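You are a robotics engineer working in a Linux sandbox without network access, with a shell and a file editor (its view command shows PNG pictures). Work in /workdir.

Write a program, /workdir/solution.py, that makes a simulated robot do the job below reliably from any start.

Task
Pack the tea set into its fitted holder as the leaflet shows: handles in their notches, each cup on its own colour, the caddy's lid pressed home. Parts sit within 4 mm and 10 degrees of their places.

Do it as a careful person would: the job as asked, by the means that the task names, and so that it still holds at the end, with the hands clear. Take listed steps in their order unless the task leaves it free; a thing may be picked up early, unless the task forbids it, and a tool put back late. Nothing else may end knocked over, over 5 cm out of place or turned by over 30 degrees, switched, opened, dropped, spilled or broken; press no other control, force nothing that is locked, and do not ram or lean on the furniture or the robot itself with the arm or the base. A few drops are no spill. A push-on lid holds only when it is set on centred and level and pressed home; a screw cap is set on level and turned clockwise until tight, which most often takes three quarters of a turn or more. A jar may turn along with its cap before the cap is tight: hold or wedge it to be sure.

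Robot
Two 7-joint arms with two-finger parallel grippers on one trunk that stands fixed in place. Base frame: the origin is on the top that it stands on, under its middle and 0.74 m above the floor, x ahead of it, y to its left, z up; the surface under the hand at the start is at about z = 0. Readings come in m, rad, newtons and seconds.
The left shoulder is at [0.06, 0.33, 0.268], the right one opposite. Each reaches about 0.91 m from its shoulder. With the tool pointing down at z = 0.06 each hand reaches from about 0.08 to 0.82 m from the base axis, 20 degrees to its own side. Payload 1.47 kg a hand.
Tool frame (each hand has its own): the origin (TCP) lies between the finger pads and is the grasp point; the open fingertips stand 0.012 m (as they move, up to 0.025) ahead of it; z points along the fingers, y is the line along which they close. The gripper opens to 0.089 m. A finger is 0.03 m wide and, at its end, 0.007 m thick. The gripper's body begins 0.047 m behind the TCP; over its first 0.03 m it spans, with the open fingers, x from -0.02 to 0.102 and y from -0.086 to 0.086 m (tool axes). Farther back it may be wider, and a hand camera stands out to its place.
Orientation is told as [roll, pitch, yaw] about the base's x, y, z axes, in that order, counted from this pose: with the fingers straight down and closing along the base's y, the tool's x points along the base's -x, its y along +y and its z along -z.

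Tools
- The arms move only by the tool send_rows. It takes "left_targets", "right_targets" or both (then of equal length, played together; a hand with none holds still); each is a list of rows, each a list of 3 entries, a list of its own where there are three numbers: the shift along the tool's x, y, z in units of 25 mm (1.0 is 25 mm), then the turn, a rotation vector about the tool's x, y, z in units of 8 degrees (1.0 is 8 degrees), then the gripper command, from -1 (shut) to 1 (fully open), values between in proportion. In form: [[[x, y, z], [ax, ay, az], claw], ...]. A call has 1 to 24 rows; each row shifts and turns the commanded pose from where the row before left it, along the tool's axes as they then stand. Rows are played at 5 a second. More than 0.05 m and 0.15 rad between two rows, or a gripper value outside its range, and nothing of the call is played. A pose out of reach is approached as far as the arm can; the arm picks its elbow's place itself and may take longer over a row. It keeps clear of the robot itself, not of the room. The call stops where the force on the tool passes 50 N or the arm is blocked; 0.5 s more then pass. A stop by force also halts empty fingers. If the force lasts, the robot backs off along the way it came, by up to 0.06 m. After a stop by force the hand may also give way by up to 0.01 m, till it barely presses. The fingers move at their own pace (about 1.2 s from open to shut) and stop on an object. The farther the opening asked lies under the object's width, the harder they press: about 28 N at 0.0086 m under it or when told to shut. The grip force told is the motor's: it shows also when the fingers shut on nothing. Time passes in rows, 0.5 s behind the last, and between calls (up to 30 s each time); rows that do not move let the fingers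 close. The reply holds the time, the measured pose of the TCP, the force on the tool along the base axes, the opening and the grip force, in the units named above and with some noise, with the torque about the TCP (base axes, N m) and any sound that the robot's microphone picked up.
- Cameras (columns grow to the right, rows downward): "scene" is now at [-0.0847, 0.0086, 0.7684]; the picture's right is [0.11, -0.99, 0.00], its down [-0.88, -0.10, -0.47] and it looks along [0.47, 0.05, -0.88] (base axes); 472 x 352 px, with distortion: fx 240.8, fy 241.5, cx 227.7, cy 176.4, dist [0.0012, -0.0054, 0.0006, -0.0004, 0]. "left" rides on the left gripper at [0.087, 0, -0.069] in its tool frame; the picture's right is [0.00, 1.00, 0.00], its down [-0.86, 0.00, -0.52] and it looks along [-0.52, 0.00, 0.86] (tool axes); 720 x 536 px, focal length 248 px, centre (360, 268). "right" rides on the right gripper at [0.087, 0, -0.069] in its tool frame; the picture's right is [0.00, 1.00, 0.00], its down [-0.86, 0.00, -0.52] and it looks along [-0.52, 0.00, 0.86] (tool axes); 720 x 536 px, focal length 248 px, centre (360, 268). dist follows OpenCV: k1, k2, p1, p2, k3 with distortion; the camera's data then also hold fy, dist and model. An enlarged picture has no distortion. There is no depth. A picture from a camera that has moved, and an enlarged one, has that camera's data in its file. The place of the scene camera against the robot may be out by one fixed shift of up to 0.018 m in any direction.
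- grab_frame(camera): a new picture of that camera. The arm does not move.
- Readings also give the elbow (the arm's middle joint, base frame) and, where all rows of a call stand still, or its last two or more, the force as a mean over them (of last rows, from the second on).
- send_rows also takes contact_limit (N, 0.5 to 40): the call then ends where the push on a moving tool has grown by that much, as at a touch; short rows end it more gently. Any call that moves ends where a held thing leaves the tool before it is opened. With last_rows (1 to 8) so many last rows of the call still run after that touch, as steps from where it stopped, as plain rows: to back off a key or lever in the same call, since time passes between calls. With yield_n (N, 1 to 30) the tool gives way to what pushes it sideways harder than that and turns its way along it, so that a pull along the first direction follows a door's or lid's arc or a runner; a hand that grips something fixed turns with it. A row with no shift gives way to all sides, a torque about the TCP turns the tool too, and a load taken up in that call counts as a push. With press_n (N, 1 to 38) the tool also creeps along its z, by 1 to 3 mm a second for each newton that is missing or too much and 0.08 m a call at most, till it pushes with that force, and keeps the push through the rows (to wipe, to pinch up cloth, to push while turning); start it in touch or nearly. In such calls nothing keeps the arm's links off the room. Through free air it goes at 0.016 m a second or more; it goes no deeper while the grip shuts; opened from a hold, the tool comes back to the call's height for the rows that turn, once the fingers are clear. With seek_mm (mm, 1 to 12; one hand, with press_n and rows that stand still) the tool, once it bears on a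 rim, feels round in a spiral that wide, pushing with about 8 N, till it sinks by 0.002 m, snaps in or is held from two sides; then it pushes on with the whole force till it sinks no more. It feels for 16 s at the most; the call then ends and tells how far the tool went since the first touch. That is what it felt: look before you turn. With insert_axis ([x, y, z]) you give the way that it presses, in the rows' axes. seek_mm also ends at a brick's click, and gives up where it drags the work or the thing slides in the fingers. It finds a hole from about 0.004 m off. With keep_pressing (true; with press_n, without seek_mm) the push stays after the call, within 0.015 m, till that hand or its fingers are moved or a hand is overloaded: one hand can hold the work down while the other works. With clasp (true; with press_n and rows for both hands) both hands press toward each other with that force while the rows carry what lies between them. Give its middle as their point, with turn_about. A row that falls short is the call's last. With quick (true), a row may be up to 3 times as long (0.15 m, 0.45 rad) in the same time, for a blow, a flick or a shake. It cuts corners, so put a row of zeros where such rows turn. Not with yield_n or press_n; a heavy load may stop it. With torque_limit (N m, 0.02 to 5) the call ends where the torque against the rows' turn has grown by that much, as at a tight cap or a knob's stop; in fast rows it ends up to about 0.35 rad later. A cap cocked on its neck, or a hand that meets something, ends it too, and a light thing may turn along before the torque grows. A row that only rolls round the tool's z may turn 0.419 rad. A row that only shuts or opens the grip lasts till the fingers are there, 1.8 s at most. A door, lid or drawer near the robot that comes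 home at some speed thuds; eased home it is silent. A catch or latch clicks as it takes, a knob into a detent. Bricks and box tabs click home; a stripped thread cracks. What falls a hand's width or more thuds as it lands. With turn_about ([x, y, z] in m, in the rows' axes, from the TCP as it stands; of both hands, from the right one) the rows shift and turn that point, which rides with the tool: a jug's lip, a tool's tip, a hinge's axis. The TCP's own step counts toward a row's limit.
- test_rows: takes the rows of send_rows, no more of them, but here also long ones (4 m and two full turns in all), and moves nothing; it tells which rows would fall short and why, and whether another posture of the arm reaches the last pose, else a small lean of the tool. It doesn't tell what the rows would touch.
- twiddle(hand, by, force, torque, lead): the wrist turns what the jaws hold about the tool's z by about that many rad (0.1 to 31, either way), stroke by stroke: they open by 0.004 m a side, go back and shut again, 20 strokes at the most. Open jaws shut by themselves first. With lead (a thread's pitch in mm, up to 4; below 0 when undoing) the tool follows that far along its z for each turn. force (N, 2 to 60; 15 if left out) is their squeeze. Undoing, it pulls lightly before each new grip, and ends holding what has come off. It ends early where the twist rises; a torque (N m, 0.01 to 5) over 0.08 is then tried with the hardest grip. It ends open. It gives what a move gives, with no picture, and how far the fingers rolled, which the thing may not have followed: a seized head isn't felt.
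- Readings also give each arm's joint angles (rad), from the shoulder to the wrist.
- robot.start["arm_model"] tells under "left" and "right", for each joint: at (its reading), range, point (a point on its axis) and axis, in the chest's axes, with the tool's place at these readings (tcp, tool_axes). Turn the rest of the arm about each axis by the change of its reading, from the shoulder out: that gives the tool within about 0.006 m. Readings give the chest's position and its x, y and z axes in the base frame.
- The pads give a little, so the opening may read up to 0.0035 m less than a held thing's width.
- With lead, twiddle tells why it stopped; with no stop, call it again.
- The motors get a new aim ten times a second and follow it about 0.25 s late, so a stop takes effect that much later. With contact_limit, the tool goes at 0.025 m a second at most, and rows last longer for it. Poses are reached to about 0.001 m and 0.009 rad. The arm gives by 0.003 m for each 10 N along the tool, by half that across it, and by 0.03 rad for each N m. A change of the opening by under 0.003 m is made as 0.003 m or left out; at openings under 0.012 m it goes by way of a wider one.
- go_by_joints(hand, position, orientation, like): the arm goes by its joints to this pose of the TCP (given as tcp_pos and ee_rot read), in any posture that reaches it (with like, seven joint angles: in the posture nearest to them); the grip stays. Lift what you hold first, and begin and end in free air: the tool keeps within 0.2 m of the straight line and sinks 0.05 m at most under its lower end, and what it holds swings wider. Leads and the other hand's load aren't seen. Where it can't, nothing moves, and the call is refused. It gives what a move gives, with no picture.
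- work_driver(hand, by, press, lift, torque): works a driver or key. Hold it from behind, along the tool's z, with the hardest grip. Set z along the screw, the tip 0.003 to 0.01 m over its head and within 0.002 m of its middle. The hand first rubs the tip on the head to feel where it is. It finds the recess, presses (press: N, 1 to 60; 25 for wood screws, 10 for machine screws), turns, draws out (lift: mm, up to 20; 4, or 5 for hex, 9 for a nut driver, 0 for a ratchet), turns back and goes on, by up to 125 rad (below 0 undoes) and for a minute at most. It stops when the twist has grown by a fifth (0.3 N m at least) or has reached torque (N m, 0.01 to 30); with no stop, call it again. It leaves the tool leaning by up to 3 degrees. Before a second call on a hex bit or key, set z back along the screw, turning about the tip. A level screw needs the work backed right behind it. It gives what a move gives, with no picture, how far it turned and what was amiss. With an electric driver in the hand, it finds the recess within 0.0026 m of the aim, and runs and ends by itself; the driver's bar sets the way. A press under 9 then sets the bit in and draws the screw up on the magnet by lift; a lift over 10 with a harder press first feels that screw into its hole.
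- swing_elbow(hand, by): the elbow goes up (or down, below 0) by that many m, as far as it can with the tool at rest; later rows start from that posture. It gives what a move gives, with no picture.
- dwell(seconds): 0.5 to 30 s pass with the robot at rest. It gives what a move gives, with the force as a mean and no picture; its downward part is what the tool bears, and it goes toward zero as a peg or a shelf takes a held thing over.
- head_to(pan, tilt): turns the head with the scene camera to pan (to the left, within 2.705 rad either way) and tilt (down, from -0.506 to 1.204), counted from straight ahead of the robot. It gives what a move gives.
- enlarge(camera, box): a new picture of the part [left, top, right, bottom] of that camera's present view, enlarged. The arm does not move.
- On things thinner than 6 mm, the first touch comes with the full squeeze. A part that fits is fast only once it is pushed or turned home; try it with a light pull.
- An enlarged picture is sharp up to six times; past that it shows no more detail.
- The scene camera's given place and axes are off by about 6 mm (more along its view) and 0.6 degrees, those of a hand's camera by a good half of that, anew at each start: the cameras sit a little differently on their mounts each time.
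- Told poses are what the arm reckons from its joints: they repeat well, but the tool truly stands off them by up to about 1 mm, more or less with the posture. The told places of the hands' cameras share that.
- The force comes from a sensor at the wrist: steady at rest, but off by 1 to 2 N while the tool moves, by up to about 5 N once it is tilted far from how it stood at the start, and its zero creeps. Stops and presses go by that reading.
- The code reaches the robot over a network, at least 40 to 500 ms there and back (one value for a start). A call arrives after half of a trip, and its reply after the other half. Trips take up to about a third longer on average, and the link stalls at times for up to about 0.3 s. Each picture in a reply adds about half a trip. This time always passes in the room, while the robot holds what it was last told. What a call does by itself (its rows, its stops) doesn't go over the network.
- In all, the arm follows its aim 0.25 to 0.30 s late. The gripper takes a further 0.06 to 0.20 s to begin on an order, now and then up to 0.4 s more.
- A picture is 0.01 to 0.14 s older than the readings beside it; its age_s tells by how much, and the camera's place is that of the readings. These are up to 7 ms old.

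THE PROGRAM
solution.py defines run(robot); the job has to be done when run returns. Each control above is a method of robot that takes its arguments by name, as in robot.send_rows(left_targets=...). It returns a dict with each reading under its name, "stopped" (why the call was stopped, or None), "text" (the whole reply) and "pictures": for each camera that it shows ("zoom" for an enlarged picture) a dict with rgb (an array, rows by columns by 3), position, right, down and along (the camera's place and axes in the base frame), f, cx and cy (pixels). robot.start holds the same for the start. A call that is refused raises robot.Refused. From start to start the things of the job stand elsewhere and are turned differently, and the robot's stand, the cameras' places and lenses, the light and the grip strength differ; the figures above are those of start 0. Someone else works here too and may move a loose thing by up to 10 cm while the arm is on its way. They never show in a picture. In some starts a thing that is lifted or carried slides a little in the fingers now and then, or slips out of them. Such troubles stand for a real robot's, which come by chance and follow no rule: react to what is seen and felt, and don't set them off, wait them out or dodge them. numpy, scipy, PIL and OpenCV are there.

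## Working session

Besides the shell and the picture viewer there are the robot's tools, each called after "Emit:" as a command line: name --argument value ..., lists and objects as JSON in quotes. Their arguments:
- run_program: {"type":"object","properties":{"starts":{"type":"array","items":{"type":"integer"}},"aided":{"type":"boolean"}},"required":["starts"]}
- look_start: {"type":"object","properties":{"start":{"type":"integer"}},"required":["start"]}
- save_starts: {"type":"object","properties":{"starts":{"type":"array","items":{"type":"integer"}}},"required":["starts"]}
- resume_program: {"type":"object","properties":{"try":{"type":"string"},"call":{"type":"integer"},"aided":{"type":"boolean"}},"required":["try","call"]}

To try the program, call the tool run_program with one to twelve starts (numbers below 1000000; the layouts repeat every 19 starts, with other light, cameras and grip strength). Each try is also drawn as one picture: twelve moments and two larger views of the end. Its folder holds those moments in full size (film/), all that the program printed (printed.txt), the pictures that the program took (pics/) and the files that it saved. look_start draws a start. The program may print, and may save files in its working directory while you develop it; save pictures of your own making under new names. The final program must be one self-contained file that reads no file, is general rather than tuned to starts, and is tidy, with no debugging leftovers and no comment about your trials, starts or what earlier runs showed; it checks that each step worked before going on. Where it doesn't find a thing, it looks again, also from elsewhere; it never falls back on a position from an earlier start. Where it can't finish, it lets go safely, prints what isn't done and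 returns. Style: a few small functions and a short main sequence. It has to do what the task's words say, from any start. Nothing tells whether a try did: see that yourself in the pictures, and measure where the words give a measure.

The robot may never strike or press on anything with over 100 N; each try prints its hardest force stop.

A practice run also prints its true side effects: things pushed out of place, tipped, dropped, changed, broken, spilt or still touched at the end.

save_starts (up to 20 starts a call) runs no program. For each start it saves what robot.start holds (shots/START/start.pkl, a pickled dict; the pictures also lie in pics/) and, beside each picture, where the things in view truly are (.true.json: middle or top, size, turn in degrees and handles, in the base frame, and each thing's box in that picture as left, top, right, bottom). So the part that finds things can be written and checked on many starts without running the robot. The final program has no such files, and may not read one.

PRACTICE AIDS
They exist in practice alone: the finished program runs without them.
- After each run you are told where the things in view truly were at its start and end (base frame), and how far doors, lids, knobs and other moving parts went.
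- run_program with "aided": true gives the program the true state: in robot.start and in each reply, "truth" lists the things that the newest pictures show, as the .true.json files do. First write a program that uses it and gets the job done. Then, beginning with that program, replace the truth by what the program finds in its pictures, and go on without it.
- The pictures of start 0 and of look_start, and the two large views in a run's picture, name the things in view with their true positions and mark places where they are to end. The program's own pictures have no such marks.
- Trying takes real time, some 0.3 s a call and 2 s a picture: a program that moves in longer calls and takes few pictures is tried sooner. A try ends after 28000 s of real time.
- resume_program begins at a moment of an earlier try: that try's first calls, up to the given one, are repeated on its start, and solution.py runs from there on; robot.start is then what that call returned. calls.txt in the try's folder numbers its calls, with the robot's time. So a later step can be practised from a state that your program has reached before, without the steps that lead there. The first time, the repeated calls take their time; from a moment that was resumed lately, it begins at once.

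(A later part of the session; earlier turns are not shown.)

Emit:
run_program --starts '[19,20,21,22,23,24,25,26,27,28,29,30]' --aided true

```text
start 19: the program ran to its end; ended at 50 s after 22 calls; force stops 0; side effects: none; picture: runs/007_start19/film.png
truly, at the start (base frame, m): clay teapot middle [0.466, 0.24, 0.032], turned -78.0 degrees; deep infuser middle [0.422, 0.442, 0.021], turned -43.0 degrees; clay teapot lid middle [0.494, 0.377, 0.02], turned -177.0 degrees; white pitcher middle [0.239, 0.248, 0.035], turned -170.0 degrees; shallow sieve middle [0.225, 0.421, 0.015], turned -51.0 degrees; small white cup middle [0.404, -0.357, 0.024], turned -133.0 degrees; small green cup middle [0.39, -0.255, 0.024], turned 153.0 degrees; small blue cup middle [0.289, -0.247, 0.024], turned 37.0 degrees; small yellow cup middle [0.379, -0.179, 0.024], turned -105.0 degrees; red tea caddy middle [0.445, -0.18, 0.034], turned -90.0 degrees; bamboo tongs middle [0.493, -0.035, 0.014], turned -80.0 degrees; gold caddy lid middle [0.182, -0.081, 0.011], turned -14.0 degrees; fitted tea holder middle [0.32, 0.03, 0.02], turned -90.0 degrees; tea board middle [0.35, 0.03, 0.003], turned -90.0 degrees; tea set leaflet middle [0.625, 0.03, 0.133], turned -90.0 degrees
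truly, at the end (base frame, m): clay teapot middle [0.466, 0.24, 0.032], turned -78.0 degrees; deep infuser middle [0.422, 0.442, 0.021], turned -43.0 degrees; clay teapot lid middle [0.494, 0.377, 0.02], turned -177.0 degrees; white pitcher middle [0.239, 0.248, 0.035], turned -170.0 degrees; shallow sieve middle [0.225, 0.421, 0.015], turned -51.0 degrees; small white cup middle [0.404, -0.357, 0.024], turned -133.0 degrees; small green cup middle [0.39, -0.255, 0.024], turned 153.0 degrees; small blue cup middle [0.289, -0.247, 0.024], turned 37.0 degrees; small yellow cup middle [0.379, -0.179, 0.024], turned -105.0 degrees; red tea caddy middle [0.445, -0.18, 0.034], turned -90.0 degrees; bamboo tongs middle [0.493, -0.035, 0.014], turned -80.0 degrees; gold caddy lid middle [0.182, -0.081, 0.011], turned -14.0 degrees
left [0.398 0.236 0.35 ] [0.3975, 0.2364, 0.3503] [0.641, -0.454, -0.283, 2.107, -0.124, 1.473, -2.745] None 1.2
home left [0.3203, 0.4805, 0.3303] [-0.52, -0.611, -0.003, 2.293, -0.002, 1.456, -0.524] None 4.8
right [ 0.353 -0.171  0.35 ] [0.3528, -0.171, 0.3499] [1.087, -0.557, -0.429, 2.149, -0.222, 1.504, -2.409] None 6.0
home right [0.3199, -0.4801, 0.3304] [-0.531, -0.609, 0.007, 2.292, 0.0, 1.461, -0.524] None 9.3
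left [0.36 0.33 0.33] [0.3597, 0.3284, 0.3297] [-0.403, -0.649, 0.29, 2.293, 0.171, 1.477, -0.187] None 11.1
left [0.34 0.25 0.33] [0.3405, 0.2511, 0.3295] [0.07, -0.649, 0.141, 2.314, 0.089, 1.473, -1.396] None 15.1
left [0.33 0.02 0.26] [0.3301, 0.0194, 0.2608] [0.531, -0.22, 0.297, 2.168, 0.072, 1.19, -2.344] None 19.0
left [0.34 0.02 0.26] [0.3402, 0.0204, 0.2605] [0.131, -0.248, 0.644, 2.152, 0.159, 1.192, 0.703] None 25.1
left [0.32 0.48 0.33] [0.3221, 0.4803, 0.3288] [-0.271, -0.618, -0.185, 2.292, -0.099, 1.459, -0.415] None 29.6
right [ 0.36 -0.33  0.33] [0.3602, -0.3293, 0.3305] [-0.387, -0.646, 0.272, 2.292, 0.169, 1.475, -0.183] None 31.4
right [ 0.34 -0.25  0.33] [0.3398, -0.2507, 0.3291] [0.063, -0.654, 0.15, 2.318, 0.089, 1.471, -1.401] None 35.3
right [ 0.33 -0.02  0.26] [0.3301, -0.0192, 0.2604] [0.524, -0.22, 0.305, 2.168, 0.07, 1.189, -2.344] None 39.2
right [ 0.34 -0.02  0.26] [0.3405, -0.0208, 0.26] [0.134, -0.248, 0.641, 2.154, 0.159, 1.189, 0.703] None 45.4
right [ 0.32 -0.48  0.33] [0.3199, -0.4805, 0.3294] [-0.264, -0.621, -0.188, 2.292, -0.106, 1.466, -0.408] None 50.0

start 20: the program ran to its end; ended at 49 s after 22 calls; force stops 0; side effects: none; picture: runs/007_start20/film.png
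truly, at the start (base frame, m): clay teapot middle [0.418, 0.185, 0.032], turned 146.0 degrees; deep infuser middle [0.435, 0.316, 0.024], turned 61.0 degrees; clay teapot lid middle [0.286, 0.378, 0.02], turned 95.0 degrees; white pitcher middle [0.26, 0.207, 0.035], turned -139.0 degrees; shallow sieve middle [0.204, 0.333, 0.015], turned -61.0 degrees; small white cup middle [0.41, -0.287, 0.024], turned -168.0 degrees; small green cup middle [0.515, -0.382, 0.022], turned -141.0 degrees; small blue cup middle [0.298, -0.3, 0.024], turned -15.0 degrees; small yellow cup middle [0.401, -0.21, 0.024], turned -36.0 degrees; red tea caddy middle [0.475, -0.179, 0.034], turned -169.0 degrees; bamboo tongs middle [0.465, -0.02, 0.014], turned -90.0 degrees; gold caddy lid middle [0.359, -0.398, 0.014], turned 155.0 degrees; fitted tea holder middle [0.32, -0.02, 0.02], turned -90.0 degrees; tea board middle [0.35, -0.02, 0.003], turned -90.0 degrees; tea set leaflet middle [0.626, -0.088, 0.133], turned -90.0 degrees
truly, at the end (base frame, m): clay teapot middle [0.418, 0.185, 0.032], turned 146.0 degrees; deep infuser middle [0.435, 0.316, 0.024], turned 61.0 degrees; clay teapot lid middle [0.286, 0.378, 0.02], turned 95.0 degrees; white pitcher middle [0.26, 0.207, 0.035], turned -139.0 degrees; shallow sieve middle [0.204, 0.333, 0.015], turned -61.0 degrees; small white cup middle [0.41, -0.287, 0.024], turned -168.0 degrees; small green cup middle [0.515, -0.382, 0.022], turned -141.0 degrees; small blue cup middle [0.298, -0.3, 0.024], turned -15.0 degrees; small yellow cup middle [0.401, -0.21, 0.024], turned -36.0 degrees; red tea caddy middle [0.475, -0.179, 0.034], turned -169.0 degrees; bamboo tongs middle [0.465, -0.02, 0.014], turned -90.0 degrees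; gold caddy lid middle [0.359, -0.398, 0.014], turned 155.0 degrees
left [0.442 0.135 0.35 ] [0.442, 0.1354, 0.3499] [0.904, -0.183, -0.387, 1.873, -0.07, 1.438, -2.611] None 1.2
home left [0.3198, 0.4796, 0.3301] [-0.527, -0.616, 0.003, 2.299, 0.002, 1.454, -0.52] None 4.6
right [ 0.398 -0.236  0.35 ] [0.3971, -0.2358, 0.3502] [1.335, -0.663, -0.737, 2.084, -0.428, 1.58, -2.431] None 5.9
home right [0.3197, -0.48, 0.3299] [-0.527, -0.611, 0.002, 2.295, 0.002, 1.459, -0.527] None 9.1
left [0.36 0.33 0.33] [0.359, 0.329, 0.3295] [-0.401, -0.642, 0.286, 2.288, 0.169, 1.484, -0.19] None 10.8
left [0.34 0.25 0.33] [0.3404, 0.2507, 0.3304] [0.068, -0.649, 0.147, 2.311, 0.087, 1.477, -1.4] None 14.6
left [0.33 0.02 0.26] [0.3314, 0.02, 0.2611] [0.527, -0.225, 0.297, 2.173, 0.075, 1.183, -2.347] None 18.4
left [0.34 0.02 0.26] [0.3406, 0.0199, 0.2613] [0.133, -0.243, 0.644, 2.147, 0.154, 1.196, 0.705] None 24.4
left [0.32 0.48 0.33] [0.3191, 0.481, 0.3296] [-0.241, -0.63, -0.206, 2.295, -0.119, 1.464, -0.394] None 28.9
right [ 0.36 -0.33  0.33] [0.3603, -0.3293, 0.3304] [-0.407, -0.644, 0.29, 2.286, 0.171, 1.48, -0.187] None 30.8
right [ 0.34 -0.25  0.33] [0.3399, -0.2509, 0.3293] [0.072, -0.653, 0.143, 2.316, 0.089, 1.471, -1.396] None 34.5
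right [ 0.33 -0.02  0.26] [0.3312, -0.0191, 0.2598] [0.531, -0.218, 0.298, 2.169, 0.068, 1.183, -2.344] None 38.3
right [ 0.34 -0.02  0.26] [0.3403, -0.0212, 0.2606] [0.14, -0.248, 0.634, 2.154, 0.162, 1.192, 0.703] None 44.3
right [ 0.32 -0.48  0.33] [0.3189, -0.479, 0.3306] [-0.236, -0.632, -0.202, 2.293, -0.12, 1.47, -0.384] None 48.9

start 21: the program ran to its end; ended at 44 s after 22 calls; force stops 0; side effects: none; picture: runs/007_start21/film.png
truly, at the start (base frame, m): clay teapot middle [0.426, 0.288, 0.032], turned 87.0 degrees; deep infuser middle [0.416, 0.494, 0.021], turned 104.0 degrees; clay teapot lid middle [0.415, 0.412, 0.02], turned 120.0 degrees; white pitcher middle [0.232, 0.296, 0.035], turned -17.0 degrees; shallow sieve middle [0.218, 0.434, 0.015], turned -157.0 degrees; small white cup middle [0.248, -0.156, 0.024], turned 75.0 degrees; small green cup middle [0.373, -0.288, 0.024], turned -97.0 degrees; small blue cup middle [0.187, -0.29, 0.022], turned -18.0 degrees; small yellow cup middle [0.4, -0.125, 0.024], turned 153.0 degrees; red tea caddy middle [0.477, -0.099, 0.034], turned -124.0 degrees; bamboo tongs middle [0.458, 0.138, 0.014], turned -79.0 degrees; gold caddy lid middle [0.414, -0.199, 0.014], turned 41.0 degrees; tea set leaflet middle [0.626, 0.138, 0.133], turned -90.0 degrees; fitted tea holder middle [0.32, 0.08, 0.02], turned -90.0 degrees; tea board middle [0.35, 0.08, 0.003], turned -90.0 degrees
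truly, at the end (base frame, m): clay teapot middle [0.426, 0.288, 0.032], turned 87.0 degrees; deep infuser middle [0.416, 0.494, 0.021], turned 104.0 degrees; clay teapot lid middle [0.415, 0.412, 0.02], turned 120.0 degrees; white pitcher middle [0.232, 0.296, 0.035], turned -17.0 degrees; shallow sieve middle [0.218, 0.434, 0.015], turned -157.0 degrees; small white cup middle [0.248, -0.156, 0.024], turned 75.0 degrees; small green cup middle [0.373, -0.288, 0.024], turned -97.0 degrees; small blue cup middle [0.187, -0.29, 0.022], turned -18.0 degrees; small yellow cup middle [0.4, -0.125, 0.024], turned 153.0 degrees; red tea caddy middle [0.477, -0.099, 0.034], turned -124.0 degrees; bamboo tongs middle [0.458, 0.138, 0.014], turned -79.0 degrees; gold caddy lid middle [0.414, -0.199, 0.014], turned 41.0 degrees
left [0.4   0.234 0.35 ] [0.3993, 0.2338, 0.3497] [0.644, -0.445, -0.283, 2.101, -0.122, 1.47, -2.744] None 1.2
home left [0.3196, 0.4801, 0.3299] [-0.522, -0.613, -0.003, 2.295, 0.0, 1.457, -0.525] None 4.5
right [ 0.437 -0.153  0.35 ] [0.4363, -0.1531, 0.35] [1.513, -0.372, -0.88, 1.908, -0.286, 1.48, -2.449] None 5.5
home right [0.3199, -0.4802, 0.3298] [-0.525, -0.611, 0.002, 2.295, 0.0, 1.456, -0.524] None 8.6
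left [0.36 0.33 0.33] [0.3606, 0.3301, 0.3294] [-0.407, -0.644, 0.288, 2.29, 0.171, 1.475, -0.192] None 10.8
left [0.34 0.25 0.33] [0.34, 0.2501, 0.3309] [0.065, -0.648, 0.152, 2.306, 0.087, 1.482, -1.395] None 13.9
left [0.33 0.02 0.26] [0.3305, 0.0204, 0.2603] [0.525, -0.222, 0.3, 2.169, 0.072, 1.189, -2.351] None 17.1
left [0.34 0.02 0.26] [0.3405, 0.0197, 0.2601] [0.133, -0.248, 0.646, 2.154, 0.159, 1.187, 0.707] None 22.4
left [0.32 0.48 0.33] [0.3181, 0.4803, 0.3299] [-0.269, -0.632, -0.187, 2.297, -0.106, 1.464, -0.408] None 26.3
right [ 0.36 -0.33  0.33] [0.36, -0.3293, 0.3305] [-0.407, -0.644, 0.288, 2.286, 0.173, 1.482, -0.19] None 27.8
right [ 0.34 -0.25  0.33] [0.3394, -0.2501, 0.3298] [0.065, -0.656, 0.152, 2.316, 0.087, 1.473, -1.396] None 31.0
right [ 0.33 -0.02  0.26] [0.3313, -0.02, 0.2614] [0.525, -0.22, 0.3, 2.164, 0.072, 1.192, -2.346] None 34.1
right [ 0.34 -0.02  0.26] [0.34, -0.0199, 0.2589] [0.136, -0.246, 0.641, 2.157, 0.159, 1.183, 0.705] None 39.5
right [ 0.32 -0.48  0.33] [0.322, -0.4801, 0.3294] [-0.264, -0.616, -0.187, 2.29, -0.105, 1.463, -0.403] None 44.0

start 22: the program ran to its end; ended at 45 s after 22 calls; force stops 0; side effects: none; picture: runs/007_start22/film.png
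truly, at the start (base frame, m): clay teapot middle [0.425, 0.301, 0.032], turned 110.0 degrees; deep infuser middle [0.38, 0.408, 0.024], turned -170.0 degrees; clay teapot lid middle [0.361, 0.489, 0.018], turned -157.0 degrees; white pitcher middle [0.182, 0.284, 0.033], turned 130.0 degrees; shallow sieve middle [0.177, 0.39, 0.009], turned 126.0 degrees; small white cup middle [0.347, -0.248, 0.024], turned -11.0 degrees; small green cup middle [0.224, -0.101, 0.024], turned -80.0 degrees; small blue cup middle [0.077, -0.207, 0.018], turned -1.0 degrees; small yellow cup middle [0.385, -0.116, 0.024], turned -15.0 degrees; red tea caddy middle [0.466, -0.136, 0.034], turned 135.0 degrees; bamboo tongs middle [0.446, 0.144, 0.014], turned 99.0 degrees; gold caddy lid middle [0.444, -0.286, 0.014], turned -28.0 degrees; tea set leaflet middle [0.621, 0.093, 0.133], turned -89.0 degrees; fitted tea holder middle [0.32, 0.08, 0.02], turned -90.0 degrees; tea board middle [0.35, 0.08, 0.003], turned -90.0 degrees
truly, at the end (base frame, m): clay teapot middle [0.425, 0.301, 0.032], turned 110.0 degrees; deep infuser middle [0.38, 0.408, 0.024], turned -170.0 degrees; clay teapot lid middle [0.361, 0.489, 0.018], turned -157.0 degrees; white pitcher middle [0.182, 0.284, 0.033], turned 130.0 degrees; shallow sieve middle [0.177, 0.39, 0.009], turned 126.0 degrees; small white cup middle [0.347, -0.248, 0.024], turned -11.0 degrees; small green cup middle [0.224, -0.101, 0.024], turned -80.0 degrees; small blue cup middle [0.077, -0.207, 0.018], turned -1.0 degrees; small yellow cup middle [0.385, -0.116, 0.024], turned -15.0 degrees; red tea caddy middle [0.466, -0.136, 0.034], turned 135.0 degrees; bamboo tongs middle [0.446, 0.144, 0.014], turned 99.0 degrees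; gold caddy lid middle [0.444, -0.286, 0.014], turned -28.0 degrees
left [0.368 0.281 0.35 ] [0.3681, 0.2805, 0.3496] [1.108, -0.754, -0.614, 2.18, -0.407, 1.614, -2.527] None 0.9
home left [0.3204, 0.48, 0.3301] [-0.525, -0.607, 0.003, 2.292, 0.0, 1.461, -0.522] None 4.1
right [ 0.46 -0.05  0.35] [0.4595, -0.0498, 0.35] [0.503, 0.037, 0.11, 1.648, -0.003, 1.459, -2.529] None 5.1
home right [0.3195, -0.4798, 0.3299] [-0.522, -0.609, 0.0, 2.292, -0.002, 1.461, -0.52] None 8.3
left [0.36 0.33 0.33] [0.3591, 0.3295, 0.33] [-0.403, -0.653, 0.286, 2.297, 0.173, 1.475, -0.19] None 9.9
left [0.34 0.25 0.33] [0.3399, 0.2504, 0.33] [0.073, -0.656, 0.141, 2.318, 0.091, 1.471, -1.398] None 13.3
left [0.33 0.02 0.26] [0.3304, 0.0196, 0.26] [0.531, -0.216, 0.297, 2.164, 0.07, 1.192, -2.344] None 16.7
left [0.34 0.02 0.26] [0.3399, 0.021, 0.2594] [0.133, -0.251, 0.642, 2.159, 0.161, 1.185, 0.702] None 22.4
left [0.32 0.48 0.33] [0.3206, 0.4803, 0.3297] [-0.239, -0.621, -0.202, 2.288, -0.117, 1.47, -0.396] None 26.7
right [ 0.36 -0.33  0.33] [0.3598, -0.3297, 0.33] [-0.403, -0.649, 0.286, 2.293, 0.171, 1.475, -0.192] None 28.4
right [ 0.34 -0.25  0.33] [0.3396, -0.2503, 0.3299] [0.072, -0.658, 0.143, 2.32, 0.089, 1.47, -1.393] None 31.8
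right [ 0.33 -0.02  0.26] [0.3302, -0.0199, 0.2599] [0.532, -0.222, 0.297, 2.171, 0.07, 1.187, -2.347] None 35.4
right [ 0.34 -0.02  0.26] [0.3401, -0.0202, 0.2597] [0.147, -0.241, 0.63, 2.152, 0.155, 1.192, 0.712] None 41.1
right [ 0.32 -0.48  0.33] [0.3214, -0.4804, 0.3309] [-0.255, -0.621, -0.19, 2.286, -0.112, 1.466, -0.398] None 45.1

start 23: the program ran to its end; ended at 48 s after 22 calls; force stops 0; side effects: none; picture: runs/007_start23/film.png
truly, at the start (base frame, m): clay teapot middle [0.425, 0.101, 0.032], turned 110.0 degrees; deep infuser middle [0.454, 0.204, 0.024], turned -96.0 degrees; clay teapot lid middle [0.351, 0.257, 0.02], turned -166.0 degrees; white pitcher middle [0.248, 0.107, 0.035], turned -80.0 degrees; shallow sieve middle [0.269, 0.237, 0.015], turned 4.0 degrees; small white cup middle [0.494, -0.439, 0.024], turned -59.0 degrees; small green cup middle [0.338, -0.391, 0.024], turned 177.0 degrees; small yellow cup middle [0.35, -0.33, 0.024], turned -90.0 degrees; red tea caddy middle [0.469, -0.245, 0.034], turned 175.0 degrees; bamboo tongs middle [0.465, -0.12, 0.014], turned -90.0 degrees; gold caddy lid middle [0.328, -0.5, 0.014], turned -75.0 degrees; fitted tea holder middle [0.32, -0.12, 0.02], turned -90.0 degrees; tea board middle [0.35, -0.12, 0.003], turned -90.0 degrees; tea set leaflet middle [0.631, -0.137, 0.133], turned -90.0 degrees
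truly, at the end (base frame, m): clay teapot middle [0.425, 0.101, 0.032], turned 110.0 degrees; deep infuser middle [0.454, 0.204, 0.024], turned -96.0 degrees; clay teapot lid middle [0.351, 0.257, 0.02], turned -166.0 degrees; white pitcher middle [0.248, 0.107, 0.035], turned -80.0 degrees; shallow sieve middle [0.269, 0.237, 0.015], turned 4.0 degrees; small white cup middle [0.494, -0.439, 0.024], turned -59.0 degrees; small green cup middle [0.338, -0.391, 0.024], turned 177.0 degrees; small blue cup middle [0.182, -0.468, 0.021], turned 49.0 degrees; small yellow cup middle [0.35, -0.33, 0.024], turned -90.0 degrees; red tea caddy middle [0.469, -0.245, 0.034], turned 175.0 degrees; bamboo tongs middle [0.465, -0.12, 0.014], turned -90.0 degrees; gold caddy lid middle [0.328, -0.5, 0.014], turned -75.0 degrees
left [0.387 0.06  0.35 ] [0.3864, 0.0605, 0.3496] [0.628, -0.188, 0.054, 1.894, 0.012, 1.433, -2.463] None 0.9
home left [0.3195, 0.4799, 0.3298] [-0.524, -0.611, -0.003, 2.293, 0.003, 1.461, -0.524] None 4.0
right [ 0.434 -0.425  0.35 ] [0.4345, -0.4262, 0.3506] [-1.203, -0.457, 0.742, 1.995, 0.304, 1.496, 2.604] None 5.2
home right [0.3201, -0.48, 0.3296] [-0.524, -0.611, 0.0, 2.293, 0.0, 1.457, -0.524] None 9.8
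left [0.36 0.33 0.33] [0.36, 0.3297, 0.3289] [-0.405, -0.644, 0.291, 2.292, 0.168, 1.477, -0.19] None 11.5
left [0.34 0.25 0.33] [0.3401, 0.2501, 0.33] [0.065, -0.653, 0.152, 2.314, 0.089, 1.471, -1.391] None 15.1
left [0.33 0.02 0.26] [0.3295, 0.0201, 0.2612] [0.529, -0.227, 0.3, 2.173, 0.07, 1.187, -2.353] None 18.6
left [0.34 0.02 0.26] [0.3399, 0.0201, 0.2585] [0.134, -0.243, 0.642, 2.155, 0.161, 1.187, 0.705] None 24.6
left [0.32 0.48 0.33] [0.3189, 0.48, 0.3308] [-0.241, -0.627, -0.204, 2.288, -0.115, 1.473, -0.391] None 28.9
right [ 0.36 -0.33  0.33] [0.3599, -0.3299, 0.3305] [-0.408, -0.646, 0.288, 2.288, 0.171, 1.48, -0.19] None 30.7
right [ 0.34 -0.25  0.33] [0.3402, -0.2497, 0.3299] [0.066, -0.651, 0.15, 2.313, 0.089, 1.475, -1.393] None 34.3
right [ 0.33 -0.02  0.26] [0.3293, -0.0194, 0.2618] [0.531, -0.227, 0.298, 2.173, 0.073, 1.187, -2.351] None 37.9
right [ 0.34 -0.02  0.26] [0.3407, -0.0207, 0.259] [0.141, -0.246, 0.634, 2.157, 0.159, 1.185, 0.7] None 43.8
right [ 0.32 -0.48  0.33] [0.3189, -0.4801, 0.3309] [-0.262, -0.627, -0.188, 2.29, -0.11, 1.471, -0.403] None 47.9

start 24: the program ran to its end; ended at 53 s after 22 calls; force stops 0; side effects: none; picture: runs/007_start24/film.png
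truly, at the start (base frame, m): clay teapot middle [0.425, 0.201, 0.032], turned 110.0 degrees; deep infuser middle [0.408, 0.361, 0.024], turned 162.0 degrees; clay teapot lid middle [0.516, 0.231, 0.017], turned 76.0 degrees; white pitcher middle [0.181, 0.38, 0.033], turned 101.0 degrees; shallow sieve middle [0.175, 0.235, 0.009], turned 34.0 degrees; small white cup middle [0.363, -0.293, 0.024], turned -14.0 degrees; small green cup middle [0.385, -0.413, 0.024], turned -103.0 degrees; small blue cup middle [0.225, -0.297, 0.024], turned -32.0 degrees; small yellow cup middle [0.369, -0.201, 0.024], turned -70.0 degrees; red tea caddy middle [0.445, -0.23, 0.034], turned -90.0 degrees; bamboo tongs middle [0.463, -0.038, 0.014], turned -82.0 degrees; gold caddy lid middle [0.508, -0.375, 0.013], turned -151.0 degrees; tea set leaflet middle [0.623, -0.09, 0.133], turned -90.0 degrees; fitted tea holder middle [0.32, -0.02, 0.02], turned -90.0 degrees; tea board middle [0.35, -0.02, 0.003], turned -90.0 degrees
truly, at the end (base frame, m): clay teapot middle [0.425, 0.201, 0.032], turned 110.0 degrees; deep infuser middle [0.408, 0.361, 0.024], turned 162.0 degrees; clay teapot lid middle [0.516, 0.231, 0.017], turned 76.0 degrees; shallow sieve middle [0.175, 0.235, 0.009], turned 34.0 degrees; small white cup middle [0.363, -0.293, 0.024], turned -14.0 degrees; small green cup middle [0.385, -0.413, 0.024], turned -103.0 degrees; small blue cup middle [0.225, -0.297, 0.024], turned -32.0 degrees; small yellow cup middle [0.369, -0.201, 0.024], turned -70.0 degrees; red tea caddy middle [0.445, -0.23, 0.034], turned -90.0 degrees; bamboo tongs middle [0.463, -0.038, 0.014], turned -82.0 degrees; gold caddy lid middle [0.508, -0.375, 0.013], turned -151.0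 degrees
left [0.426 0.182 0.35 ] [0.4257, 0.182, 0.35] [0.682, -0.295, -0.25, 1.983, -0.072, 1.443, -2.69] None 1.2
home left [0.3197, 0.4803, 0.3304] [-0.524, -0.613, -0.003, 2.295, 0.002, 1.457, -0.527] None 4.8
right [ 0.459 -0.197  0.35 ] [0.4587, -0.197, 0.3498] [1.703, -0.539, -1.049, 1.88, -0.464, 1.552, -2.414] None 6.4
home right [0.3195, -0.4802, 0.3301] [-0.529, -0.611, 0.003, 2.293, 0.003, 1.459, -0.527] None 10.1
left [0.36 0.33 0.33] [0.3605, 0.3291, 0.3292] [-0.407, -0.641, 0.293, 2.288, 0.168, 1.478, -0.187] None 12.1
left [0.34 0.25 0.33] [0.3401, 0.2506, 0.3301] [0.066, -0.651, 0.147, 2.313, 0.091, 1.475, -1.393] None 16.2
left [0.33 0.02 0.26] [0.3306, 0.02, 0.2597] [0.527, -0.223, 0.298, 2.175, 0.073, 1.182, -2.351] None 20.3
left [0.34 0.02 0.26] [0.3407, 0.0204, 0.26] [0.138, -0.244, 0.637, 2.152, 0.157, 1.19, 0.705] None 26.7
left [0.32 0.48 0.33] [0.3197, 0.4793, 0.3312] [-0.26, -0.63, -0.185, 2.292, -0.11, 1.468, -0.4] None 31.4
right [ 0.36 -0.33  0.33] [0.3605, -0.3297, 0.3298] [-0.387, -0.641, 0.276, 2.29, 0.164, 1.475, -0.183] None 33.4
right [ 0.34 -0.25  0.33] [0.3402, -0.2501, 0.33] [0.056, -0.648, 0.157, 2.309, 0.093, 1.478, -1.398] None 37.5
right [ 0.33 -0.02  0.26] [0.3302, -0.0198, 0.2608] [0.518, -0.225, 0.309, 2.171, 0.072, 1.185, -2.346] None 41.7
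right [ 0.34 -0.02  0.26] [0.3406, -0.0198, 0.2602] [0.124, -0.246, 0.649, 2.152, 0.164, 1.189, 0.703] None 48.0
right [ 0.32 -0.48  0.33] [0.3216, -0.4801, 0.3312] [-0.244, -0.621, -0.197, 2.286, -0.115, 1.466, -0.4] None 52.7

start 25: the program ran to its end; ended at 45 s after 22 calls; force stops 0; side effects: none; picture: runs/007_start25/film.png
truly, at the start (base frame, m): clay teapot middle [0.425, 0.201, 0.032], turned 110.0 degrees; deep infuser middle [0.405, 0.389, 0.021], turned 120.0 degrees; clay teapot lid middle [0.181, 0.197, 0.017], turned -168.0 degrees; white pitcher middle [0.313, 0.282, 0.035], turned -145.0 degrees; shallow sieve middle [0.183, 0.293, 0.012], turned 151.0 degrees; small white cup middle [0.331, -0.407, 0.024], turned 24.0 degrees; small green cup middle [0.378, -0.302, 0.024], turned -167.0 degrees; small blue cup middle [0.218, -0.291, 0.024], turned -137.0 degrees; small yellow cup middle [0.374, -0.197, 0.024], turned -162.0 degrees; red tea caddy middle [0.459, -0.239, 0.034], turned -77.0 degrees; bamboo tongs middle [0.478, 0.001, 0.014], turned -90.0 degrees; gold caddy lid middle [0.517, -0.325, 0.012], turned -24.0 degrees; tea set leaflet middle [0.625, -0.02, 0.133], turned -90.0 degrees; fitted tea holder middle [0.32, -0.02, 0.02], turned -90.0 degrees; tea board middle [0.35, -0.02, 0.003], turned -90.0 degrees
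truly, at the end (base frame, m): clay teapot middle [0.425, 0.201, 0.032], turned 110.0 degrees; deep infuser middle [0.405, 0.389, 0.021], turned 120.0 degrees; clay teapot lid middle [0.181, 0.197, 0.017], turned -168.0 degrees; white pitcher middle [0.313, 0.282, 0.035], turned -145.0 degrees; shallow sieve middle [0.183, 0.293, 0.012], turned 151.0 degrees; small white cup middle [0.331, -0.407, 0.024], turned 24.0 degrees; small green cup middle [0.378, -0.302, 0.024], turned -167.0 degrees; small blue cup middle [0.218, -0.291, 0.024], turned -137.0 degrees; small yellow cup middle [0.374, -0.197, 0.024], turned -162.0 degrees; red tea caddy middle [0.459, -0.239, 0.034], turned -77.0 degrees; bamboo tongs middle [0.478, 0.001, 0.014], turned -90.0 degrees; gold caddy lid middle [0.517, -0.325, 0.012], turned -24.0 degrees
left [0.445 0.129 0.35 ] [0.4444, 0.1294, 0.3502] [0.747, -0.157, -0.241, 1.855, -0.038, 1.438, -2.627] None 1.3
home left [0.3196, 0.4796, 0.3299] [-0.527, -0.613, 0.0, 2.297, 0.005, 1.457, -0.524] None 4.6
right [ 0.352 -0.172  0.35 ] [0.3514, -0.1724, 0.3498] [1.084, -0.562, -0.426, 2.152, -0.222, 1.508, -2.412] None 5.5
home right [0.3198, -0.4798, 0.3296] [-0.529, -0.614, 0.003, 2.299, 0.002, 1.456, -0.524] None 8.6
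left [0.36 0.33 0.33] [0.3599, 0.3296, 0.3293] [-0.387, -0.635, 0.278, 2.286, 0.159, 1.48, -0.176] None 10.1
left [0.34 0.25 0.33] [0.3394, 0.2506, 0.3309] [0.07, -0.66, 0.143, 2.318, 0.093, 1.473, -1.401] None 13.6
left [0.33 0.02 0.26] [0.3297, 0.0198, 0.2588] [0.531, -0.22, 0.302, 2.173, 0.066, 1.185, -2.339] None 17.1
left [0.34 0.02 0.26] [0.3399, 0.0208, 0.2612] [0.15, -0.248, 0.625, 2.154, 0.161, 1.192, 0.7] None 22.8
left [0.32 0.48 0.33] [0.3208, 0.4792, 0.3306] [-0.253, -0.621, -0.192, 2.288, -0.11, 1.468, -0.401] None 26.9
right [ 0.36 -0.33  0.33] [0.3598, -0.3295, 0.3306] [-0.387, -0.635, 0.274, 2.283, 0.162, 1.485, -0.18] None 28.6
right [ 0.34 -0.25  0.33] [0.3394, -0.2505, 0.3306] [0.066, -0.658, 0.15, 2.316, 0.087, 1.473, -1.398] None 32.1
right [ 0.33 -0.02  0.26] [0.3315, -0.0194, 0.2592] [0.527, -0.22, 0.3, 2.171, 0.07, 1.182, -2.346] None 35.6
right [ 0.34 -0.02  0.26] [0.3401, -0.0204, 0.26] [0.141, -0.248, 0.634, 2.157, 0.161, 1.187, 0.702] None 41.2
right [ 0.32 -0.48  0.33] [0.3189, -0.4808, 0.3302] [-0.262, -0.627, -0.19, 2.292, -0.11, 1.466, -0.405] None 45.3

start 26: the program ran to its end; ended at 42 s after 22 calls; force stops 0; side effects: none; picture: runs/007_start26/film.png
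truly, at the start (base frame, m): clay teapot middle [0.476, 0.299, 0.032], turned 95.0 degrees; deep infuser middle [0.358, 0.467, 0.024], turned 134.0 degrees; clay teapot lid middle [0.201, 0.27, 0.02], turned -12.0 degrees; white pitcher middle [0.463, 0.463, 0.035], turned -87.0 degrees; shallow sieve middle [0.186, 0.468, 0.013], turned -33.0 degrees; small white cup middle [0.348, -0.195, 0.024], turned 104.0 degrees; small green cup middle [0.179, -0.102, 0.021], turned 89.0 degrees; small blue cup middle [0.181, -0.207, 0.021], turned -77.0 degrees; small yellow cup middle [0.491, -0.035, 0.024], turned -73.0 degrees; red tea caddy middle [0.484, 0.175, 0.034], turned 98.0 degrees; bamboo tongs middle [0.315, -0.133, 0.014], turned -8.0 degrees; gold caddy lid middle [0.425, -0.256, 0.014], turned -172.0 degrees; fitted tea holder middle [0.32, 0.08, 0.02], turned -90.0 degrees; tea board middle [0.35, 0.08, 0.003], turned -90.0 degrees; tea set leaflet middle [0.625, 0.08, 0.133], turned -90.0 degrees
truly, at the end (base frame, m): clay teapot middle [0.476, 0.299, 0.032], turned 95.0 degrees; deep infuser middle [0.358, 0.467, 0.024], turned 134.0 degrees; clay teapot lid middle [0.201, 0.27, 0.02], turned -12.0 degrees; white pitcher middle [0.463, 0.463, 0.035], turned -87.0 degrees; shallow sieve middle [0.186, 0.468, 0.013], turned -33.0 degrees; small white cup middle [0.348, -0.195, 0.024], turned 104.0 degrees; small green cup middle [0.179, -0.102, 0.021], turned 89.0 degrees; small blue cup middle [0.181, -0.207, 0.021], turned -77.0 degrees; small yellow cup middle [0.491, -0.035, 0.024], turned -73.0 degrees; red tea caddy middle [0.484, 0.175, 0.034], turned 98.0 degrees; bamboo tongs middle [0.315, -0.133, 0.014], turned -8.0 degrees; gold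 caddy lid middle [0.425, -0.256, 0.014], turned -172.0 degrees
left [0.325 0.423 0.35 ] [0.3252, 0.4232, 0.3503] [-0.71, -0.693, 0.244, 2.265, 0.155, 1.555, 2.616] None 0.8
home left [0.3197, 0.4796, 0.3298] [-0.522, -0.611, 0.0, 2.293, -0.002, 1.459, -0.52] None 5.1
right [0.389 0.042 0.35 ] [0.3894, 0.0416, 0.3497] [0.754, 0.065, 0.096, 1.616, -0.005, 1.459, -2.292] None 5.9
home right [0.3197, -0.4804, 0.3297] [-0.527, -0.606, 0.0, 2.292, 0.002, 1.461, -0.525] None 8.7
left [0.36 0.33 0.33] [0.3599, 0.3296, 0.3306] [-0.407, -0.646, 0.291, 2.286, 0.169, 1.48, -0.185] None 10.1
left [0.34 0.25 0.33] [0.3402, 0.2502, 0.3304] [0.072, -0.654, 0.143, 2.314, 0.089, 1.473, -1.401] None 13.2
left [0.33 0.02 0.26] [0.3304, 0.0197, 0.2616] [0.532, -0.229, 0.293, 2.176, 0.075, 1.18, -2.349] None 16.3
left [0.34 0.02 0.26] [0.3403, 0.0203, 0.2594] [0.143, -0.239, 0.635, 2.15, 0.152, 1.194, 0.71] None 21.6
left [0.32 0.48 0.33] [0.3207, 0.4799, 0.3299] [-0.234, -0.625, -0.206, 2.29, -0.119, 1.468, -0.391] None 25.3
right [ 0.36 -0.33  0.33] [0.36, -0.3289, 0.3303] [-0.408, -0.646, 0.293, 2.288, 0.171, 1.478, -0.188] None 26.9
right [ 0.34 -0.25  0.33] [0.3406, -0.2505, 0.3293] [0.07, -0.651, 0.147, 2.314, 0.086, 1.471, -1.396] None 29.9
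right [ 0.33 -0.02  0.26] [0.3316, -0.0194, 0.2614] [0.531, -0.223, 0.295, 2.171, 0.07, 1.182, -2.34] None 33.0
right [ 0.34 -0.02  0.26] [0.34, -0.0204, 0.2586] [0.14, -0.243, 0.639, 2.154, 0.157, 1.189, 0.7] None 38.3
right [ 0.32 -0.48  0.33] [0.32, -0.4809, 0.3304] [-0.239, -0.627, -0.206, 2.292, -0.117, 1.466, -0.394] None 42.0

start 27: the program ran to its end; ended at 46 s after 22 calls; force stops 0; side effects: none; picture: runs/007_start27/film.png
truly, at the start (base frame, m): clay teapot middle [0.396, 0.181, 0.032], turned 180.0 degrees; deep infuser middle [0.325, 0.372, 0.024], turned -166.0 degrees; clay teapot lid middle [0.487, 0.342, 0.02], turned 91.0 degrees; white pitcher middle [0.308, 0.286, 0.035], turned -107.0 degrees; shallow sieve middle [0.18, 0.298, 0.012], turned 32.0 degrees; small white cup middle [0.48, -0.404, 0.024], turned 27.0 degrees; small green cup middle [0.452, -0.279, 0.024], turned 33.0 degrees; small blue cup middle [0.243, -0.382, 0.024], turned -114.0 degrees; small yellow cup middle [0.35, -0.23, 0.024], turned -90.0 degrees; red tea caddy middle [0.475, -0.144, 0.034], turned 3.0 degrees; bamboo tongs middle [0.465, -0.02, 0.014], turned -90.0 degrees; gold caddy lid middle [0.367, -0.338, 0.014], turned 50.0 degrees; tea set leaflet middle [0.625, -0.02, 0.133], turned -90.0 degrees; fitted tea holder middle [0.32, -0.02, 0.02], turned -90.0 degrees; tea board middle [0.35, -0.02, 0.003], turned -90.0 degrees
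truly, at the end (base frame, m): clay teapot middle [0.396, 0.181, 0.032], turned 180.0 degrees; deep infuser middle [0.325, 0.372, 0.024], turned -166.0 degrees; clay teapot lid middle [0.487, 0.342, 0.02], turned 91.0 degrees; white pitcher middle [0.308, 0.286, 0.035], turned -107.0 degrees; shallow sieve middle [0.18, 0.298, 0.012], turned 32.0 degrees; small white cup middle [0.48, -0.404, 0.024], turned 27.0 degrees; small green cup middle [0.452, -0.279, 0.024], turned 33.0 degrees; small blue cup middle [0.243, -0.382, 0.024], turned -114.0 degrees; small yellow cup middle [0.35, -0.23, 0.024], turned -90.0 degrees; red tea caddy middle [0.475, -0.144, 0.034], turned 3.0 degrees; bamboo tongs middle [0.465, -0.02, 0.014], turned -90.0 degrees; gold caddy lid middle [0.367, -0.338, 0.014], turned 50.0 degrees
left [0.372 0.121 0.35 ] [0.3722, 0.1214, 0.3497] [1.063, -0.379, -0.379, 2.037, -0.138, 1.459, -2.419] None 1.1
home left [0.32, 0.4803, 0.3301] [-0.529, -0.611, 0.0, 2.293, 0.005, 1.459, -0.527] None 4.1
right [ 0.458 -0.201  0.35 ] [0.4584, -0.2016, 0.3506] [1.648, -0.506, -1.03, 1.883, -0.431, 1.541, -2.449] None 5.5
home right [0.3195, -0.4802, 0.3305] [-0.529, -0.611, 0.002, 2.293, 0.003, 1.461, -0.529] None 8.9
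left [0.36 0.33 0.33] [0.3594, 0.3291, 0.3293] [-0.387, -0.642, 0.281, 2.29, 0.161, 1.478, -0.175] None 10.5
left [0.34 0.25 0.33] [0.3402, 0.2498, 0.3296] [0.066, -0.653, 0.148, 2.314, 0.091, 1.471, -1.401] None 14.0
left [0.33 0.02 0.26] [0.3304, 0.0204, 0.2608] [0.527, -0.227, 0.3, 2.175, 0.07, 1.185, -2.349] None 17.4
left [0.34 0.02 0.26] [0.3403, 0.0204, 0.2612] [0.147, -0.244, 0.628, 2.15, 0.159, 1.196, 0.709] None 23.1
left [0.32 0.48 0.33] [0.3205, 0.4803, 0.3288] [-0.258, -0.62, -0.192, 2.292, -0.106, 1.464, -0.408] None 27.4
right [ 0.36 -0.33  0.33] [0.3609, -0.3297, 0.3292] [-0.386, -0.639, 0.276, 2.29, 0.162, 1.473, -0.182] None 29.1
right [ 0.34 -0.25  0.33] [0.34, -0.2502, 0.3305] [0.065, -0.648, 0.152, 2.307, 0.087, 1.48, -1.393] None 32.5
right [ 0.33 -0.02  0.26] [0.3308, -0.0189, 0.261] [0.525, -0.222, 0.3, 2.168, 0.075, 1.187, -2.349] None 36.0
right [ 0.34 -0.02  0.26] [0.3405, -0.0207, 0.2614] [0.14, -0.25, 0.637, 2.154, 0.154, 1.189, 0.712] None 41.6
right [ 0.32 -0.48  0.33] [0.3215, -0.4806, 0.329] [-0.258, -0.62, -0.19, 2.292, -0.108, 1.461, -0.41] None 45.7

start 28: the program ran to its end; ended at 44 s after 22 calls; force stops 0; side effects: none; picture: runs/007_start28/film.png
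truly, at the start (base frame, m): clay teapot middle [0.425, 0.301, 0.032], turned 110.0 degrees; deep infuser middle [0.335, 0.349, 0.024], turned -66.0 degrees; clay teapot lid middle [0.487, 0.475, 0.02], turned -56.0 degrees; white pitcher middle [0.25, 0.282, 0.035], turned -102.0 degrees; shallow sieve middle [0.185, 0.401, 0.012], turned 63.0 degrees; small white cup middle [0.185, -0.143, 0.022], turned -58.0 degrees; small green cup middle [0.513, -0.264, 0.022], turned -29.0 degrees; small blue cup middle [0.213, -0.222, 0.024], turned -65.0 degrees; small yellow cup middle [0.35, -0.13, 0.024], turned -90.0 degrees; red tea caddy middle [0.446, -0.108, 0.034], turned 23.0 degrees; bamboo tongs middle [0.467, -0.006, 0.014], turned 64.0 degrees; gold caddy lid middle [0.339, -0.249, 0.014], turned -179.0 degrees; fitted tea holder middle [0.32, 0.08, 0.02], turned -90.0 degrees; tea board middle [0.35, 0.08, 0.003], turned -90.0 degrees; tea set leaflet middle [0.627, 0.077, 0.133], turned -91.0 degrees
truly, at the end (base frame, m): clay teapot middle [0.425, 0.301, 0.032], turned 110.0 degrees; deep infuser middle [0.335, 0.349, 0.024], turned -66.0 degrees; clay teapot lid middle [0.487, 0.475, 0.02], turned -56.0 degrees; white pitcher middle [0.25, 0.282, 0.035], turned -102.0 degrees; small white cup middle [0.185, -0.143, 0.022], turned -58.0 degrees; small green cup middle [0.513, -0.264, 0.022], turned -29.0 degrees; small blue cup middle [0.213, -0.222, 0.024], turned -65.0 degrees; small yellow cup middle [0.35, -0.13, 0.024], turned -90.0 degrees; red tea caddy middle [0.446, -0.108, 0.034], turned 23.0 degrees; bamboo tongs middle [0.467, -0.006, 0.014], turned 64.0 degrees; gold caddy lid middle [0.339, -0.249, 0.014], turned -179.0 degrees
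left [0.445 0.332 0.35 ] [0.4452, 0.3317, 0.3502] [1.127, -0.55, -0.845, 1.991, -0.401, 1.539, -2.765] None 1.2
home left [0.3202, 0.4803, 0.3298] [-0.529, -0.611, 0.003, 2.295, 0.003, 1.457, -0.525] None 4.6
right [ 0.385 -0.071  0.35 ] [0.3848, -0.071, 0.3499] [0.684, -0.213, -0.009, 1.918, -0.002, 1.435, -2.468] None 5.8
home right [0.3199, -0.4805, 0.3301] [-0.524, -0.606, -0.002, 2.29, 0.0, 1.463, -0.52] None 8.8
left [0.36 0.33 0.33] [0.3596, 0.3293, 0.3302] [-0.387, -0.646, 0.276, 2.292, 0.164, 1.477, -0.18] None 10.4
left [0.34 0.25 0.33] [0.3394, 0.2506, 0.33] [0.059, -0.648, 0.152, 2.307, 0.093, 1.484, -1.398] None 13.8
left [0.33 0.02 0.26] [0.3301, 0.0198, 0.2602] [0.522, -0.223, 0.307, 2.173, 0.068, 1.185, -2.351] None 17.1
left [0.34 0.02 0.26] [0.3399, 0.0196, 0.2604] [0.131, -0.248, 0.646, 2.154, 0.159, 1.189, 0.707] None 22.6
left [0.32 0.48 0.33] [0.319, 0.4799, 0.3285] [-0.269, -0.63, -0.187, 2.3, -0.105, 1.461, -0.407] None 26.6
right [ 0.36 -0.33  0.33] [0.3598, -0.3289, 0.3292] [-0.405, -0.649, 0.29, 2.293, 0.173, 1.475, -0.195] None 28.2
right [ 0.34 -0.25  0.33] [0.34, -0.2502, 0.3307] [0.068, -0.656, 0.148, 2.314, 0.087, 1.473, -1.389] None 31.5
right [ 0.33 -0.02  0.26] [0.3303, -0.0198, 0.2604] [0.531, -0.22, 0.295, 2.168, 0.073, 1.19, -2.351] None 34.9
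right [ 0.34 -0.02  0.26] [0.3402, -0.0195, 0.2611] [0.138, -0.25, 0.639, 2.154, 0.159, 1.187, 0.709] None 40.4
right [ 0.32 -0.48  0.33] [0.3205, -0.4804, 0.3292] [-0.265, -0.621, -0.187, 2.292, -0.106, 1.464, -0.407] None 44.3

start 29: the program ran to its end; ended at 44 s after 22 calls; force stops 0; side effects: none; picture: runs/007_start29/film.png
truly, at the start (base frame, m): clay teapot middle [0.425, 0.151, 0.032], turned 110.0 degrees; deep infuser middle [0.261, 0.339, 0.022], turned 51.0 degrees; clay teapot lid middle [0.239, 0.171, 0.02], turned 24.0 degrees; white pitcher middle [0.438, 0.277, 0.035], turned -32.0 degrees; shallow sieve middle [0.174, 0.297, 0.009], turned 129.0 degrees; small white cup middle [0.354, -0.345, 0.024], turned -177.0 degrees; small green cup middle [0.402, -0.445, 0.024], turned 171.0 degrees; small blue cup middle [0.301, -0.427, 0.024], turned 126.0 degrees; small yellow cup middle [0.461, -0.211, 0.024], turned -141.0 degrees; red tea caddy middle [0.445, -0.28, 0.034], turned -90.0 degrees; bamboo tongs middle [0.495, 0.014, 0.014], turned 83.0 degrees; gold caddy lid middle [0.292, -0.274, 0.014], turned -53.0 degrees; fitted tea holder middle [0.32, -0.07, 0.02], turned -90.0 degrees; tea set leaflet middle [0.624, -0.015, 0.133], turned -90.0 degrees; tea board middle [0.35, -0.07, 0.003], turned -90.0 degrees
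truly, at the end (base frame, m): clay teapot middle [0.425, 0.151, 0.032], turned 110.0 degrees; deep infuser middle [0.261, 0.339, 0.022], turned 51.0 degrees; clay teapot lid middle [0.239, 0.171, 0.02], turned 24.0 degrees; white pitcher middle [0.438, 0.277, 0.035], turned -32.0 degrees; shallow sieve middle [0.174, 0.297, 0.009], turned 129.0 degrees; small white cup middle [0.354, -0.345, 0.024], turned -177.0 degrees; small green cup middle [0.402, -0.445, 0.024], turned 171.0 degrees; small blue cup middle [0.301, -0.427, 0.024], turned 126.0 degrees; small yellow cup middle [0.461, -0.211, 0.024], turned -141.0 degrees; red tea caddy middle [0.445, -0.28, 0.034], turned -90.0 degrees; bamboo tongs middle [0.495, 0.014, 0.014], turned 83.0 degrees; gold caddy lid middle [0.292, -0.274, 0.014], turned -53.0 degrees
left [0.372 0.119 0.35 ] [0.3724, 0.1195, 0.3498] [1.063, -0.374, -0.377, 2.033, -0.136, 1.459, -2.417] None 0.8
home left [0.3203, 0.4803, 0.3298] [-0.527, -0.613, 0.002, 2.297, 0.002, 1.454, -0.525] None 3.8
right [ 0.493 -0.348  0.35 ] [0.4931, -0.348, 0.3503] [1.388, -0.497, -1.117, 1.836, -0.442, 1.538, -2.803] None 5.1
home right [0.3198, -0.4799, 0.3304] [-0.527, -0.609, 0.005, 2.292, 0.0, 1.461, -0.522] None 8.5
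left [0.36 0.33 0.33] [0.3595, 0.3296, 0.3307] [-0.386, -0.644, 0.272, 2.29, 0.164, 1.478, -0.182] None 10.1
left [0.34 0.25 0.33] [0.3405, 0.2504, 0.3295] [0.059, -0.649, 0.152, 2.313, 0.094, 1.475, -1.395] None 13.4
left [0.33 0.02 0.26] [0.3299, 0.0193, 0.2594] [0.522, -0.218, 0.307, 2.169, 0.072, 1.189, -2.346] None 16.6
left [0.34 0.02 0.26] [0.3396, 0.0209, 0.2594] [0.122, -0.251, 0.653, 2.157, 0.162, 1.189, 0.698] None 22.2
left [0.32 0.48 0.33] [0.3207, 0.48, 0.3296] [-0.248, -0.625, -0.197, 2.293, -0.113, 1.463, -0.401] None 26.0
right [ 0.36 -0.33  0.33] [0.3602, -0.3296, 0.3295] [-0.41, -0.642, 0.291, 2.288, 0.173, 1.48, -0.192] None 27.6
right [ 0.34 -0.25  0.33] [0.3396, -0.2502, 0.3308] [0.066, -0.663, 0.15, 2.32, 0.089, 1.468, -1.396] None 30.9
right [ 0.33 -0.02  0.26] [0.3311, -0.02, 0.2609] [0.525, -0.222, 0.297, 2.168, 0.08, 1.189, -2.349] None 34.2
right [ 0.34 -0.02  0.26] [0.3405, -0.0202, 0.2609] [0.14, -0.244, 0.641, 2.15, 0.15, 1.192, 0.709] None 39.7
right [ 0.32 -0.48  0.33] [0.3221, -0.4804, 0.3283] [-0.26, -0.616, -0.188, 2.292, -0.106, 1.459, -0.41] None 43.7

start 30: the program ran to its end; ended at 44 s after 22 calls; force stops 0; side effects: none; picture: runs/007_start30/film.png
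truly, at the start (base frame, m): clay teapot middle [0.425, 0.301, 0.032], turned 110.0 degrees; deep infuser middle [0.486, 0.462, 0.024], turned 139.0 degrees; clay teapot lid middle [0.372, 0.471, 0.02], turned -48.0 degrees; white pitcher middle [0.287, 0.305, 0.035], turned -144.0 degrees; shallow sieve middle [0.188, 0.355, 0.013], turned -178.0 degrees; small white cup middle [0.187, -0.116, 0.022], turned -52.0 degrees; small green cup middle [0.377, -0.23, 0.024], turned -98.0 degrees; small blue cup middle [0.249, -0.268, 0.024], turned 37.0 degrees; small yellow cup middle [0.35, -0.13, 0.024], turned -90.0 degrees; red tea caddy middle [0.466, -0.108, 0.034], turned -172.0 degrees; bamboo tongs middle [0.446, 0.131, 0.014], turned -82.0 degrees; gold caddy lid middle [0.454, -0.277, 0.014], turned 3.0 degrees; tea set leaflet middle [0.626, 0.066, 0.133], turned -90.0 degrees; fitted tea holder middle [0.32, 0.08, 0.02], turned -90.0 degrees; tea board middle [0.35, 0.08, 0.003], turned -90.0 degrees
truly, at the end (base frame, m): clay teapot middle [0.425, 0.301, 0.032], turned 110.0 degrees; deep infuser middle [0.486, 0.462, 0.024], turned 139.0 degrees; clay teapot lid middle [0.372, 0.471, 0.02], turned -48.0 degrees; white pitcher middle [0.287, 0.305, 0.035], turned -144.0 degrees; shallow sieve middle [0.188, 0.355, 0.013], turned -178.0 degrees; small white cup middle [0.187, -0.116, 0.022], turned -52.0 degrees; small green cup middle [0.377, -0.23, 0.024], turned -98.0 degrees; small blue cup middle [0.249, -0.268, 0.024], turned 37.0 degrees; small yellow cup middle [0.35, -0.13, 0.024], turned -90.0 degrees; red tea caddy middle [0.466, -0.108, 0.034], turned -172.0 degrees; bamboo tongs middle [0.446, 0.131, 0.014], turned -82.0 degrees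; gold caddy lid middle [0.454, -0.277, 0.014], turned 3.0 degrees
left [0.359 0.292 0.35 ] [0.3592, 0.2919, 0.35] [0.988, -0.756, -0.553, 2.208, -0.368, 1.606, -2.59] None 0.8
home left [0.3197, 0.4799, 0.33] [-0.527, -0.613, 0.003, 2.295, 0.0, 1.457, -0.524] None 4.0
right [ 0.448 -0.117  0.35 ] [0.4472, -0.1169, 0.3499] [0.613, -0.124, -0.101, 1.827, -0.012, 1.436, -2.628] None 5.2
home right [0.3192, -0.4799, 0.3302] [-0.52, -0.614, -0.002, 2.297, -0.002, 1.457, -0.517] None 8.4
left [0.36 0.33 0.33] [0.3605, 0.3295, 0.3306] [-0.386, -0.641, 0.274, 2.288, 0.162, 1.475, -0.178] None 9.9
left [0.34 0.25 0.33] [0.3395, 0.2506, 0.33] [0.061, -0.653, 0.15, 2.313, 0.094, 1.478, -1.396] None 13.2
left [0.33 0.02 0.26] [0.3296, 0.0192, 0.2611] [0.524, -0.227, 0.304, 2.173, 0.075, 1.183, -2.349] None 16.4
left [0.34 0.02 0.26] [0.3398, 0.0207, 0.2608] [0.136, -0.25, 0.637, 2.154, 0.162, 1.192, 0.695] None 21.8
left [0.32 0.48 0.33] [0.32, 0.48, 0.3324] [-0.239, -0.627, -0.202, 2.285, -0.119, 1.473, -0.387] None 25.6
right [ 0.36 -0.33  0.33] [0.3599, -0.3306, 0.3305] [-0.407, -0.642, 0.283, 2.286, 0.173, 1.482, -0.197] None 27.8
right [ 0.34 -0.25  0.33] [0.3407, -0.2499, 0.3293] [0.065, -0.653, 0.154, 2.314, 0.089, 1.471, -1.396] None 31.0
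right [ 0.33 -0.02  0.26] [0.3295, -0.019, 0.2613] [0.527, -0.225, 0.304, 2.169, 0.072, 1.189, -2.347] None 34.2
right [ 0.34 -0.02  0.26] [0.3403, -0.0201, 0.2592] [0.129, -0.246, 0.648, 2.155, 0.161, 1.187, 0.702] None 40.4
right [ 0.32 -0.48  0.33] [0.3179, -0.4801, 0.3287] [-0.244, -0.634, -0.204, 2.3, -0.115, 1.464, -0.398] None 44.2
```

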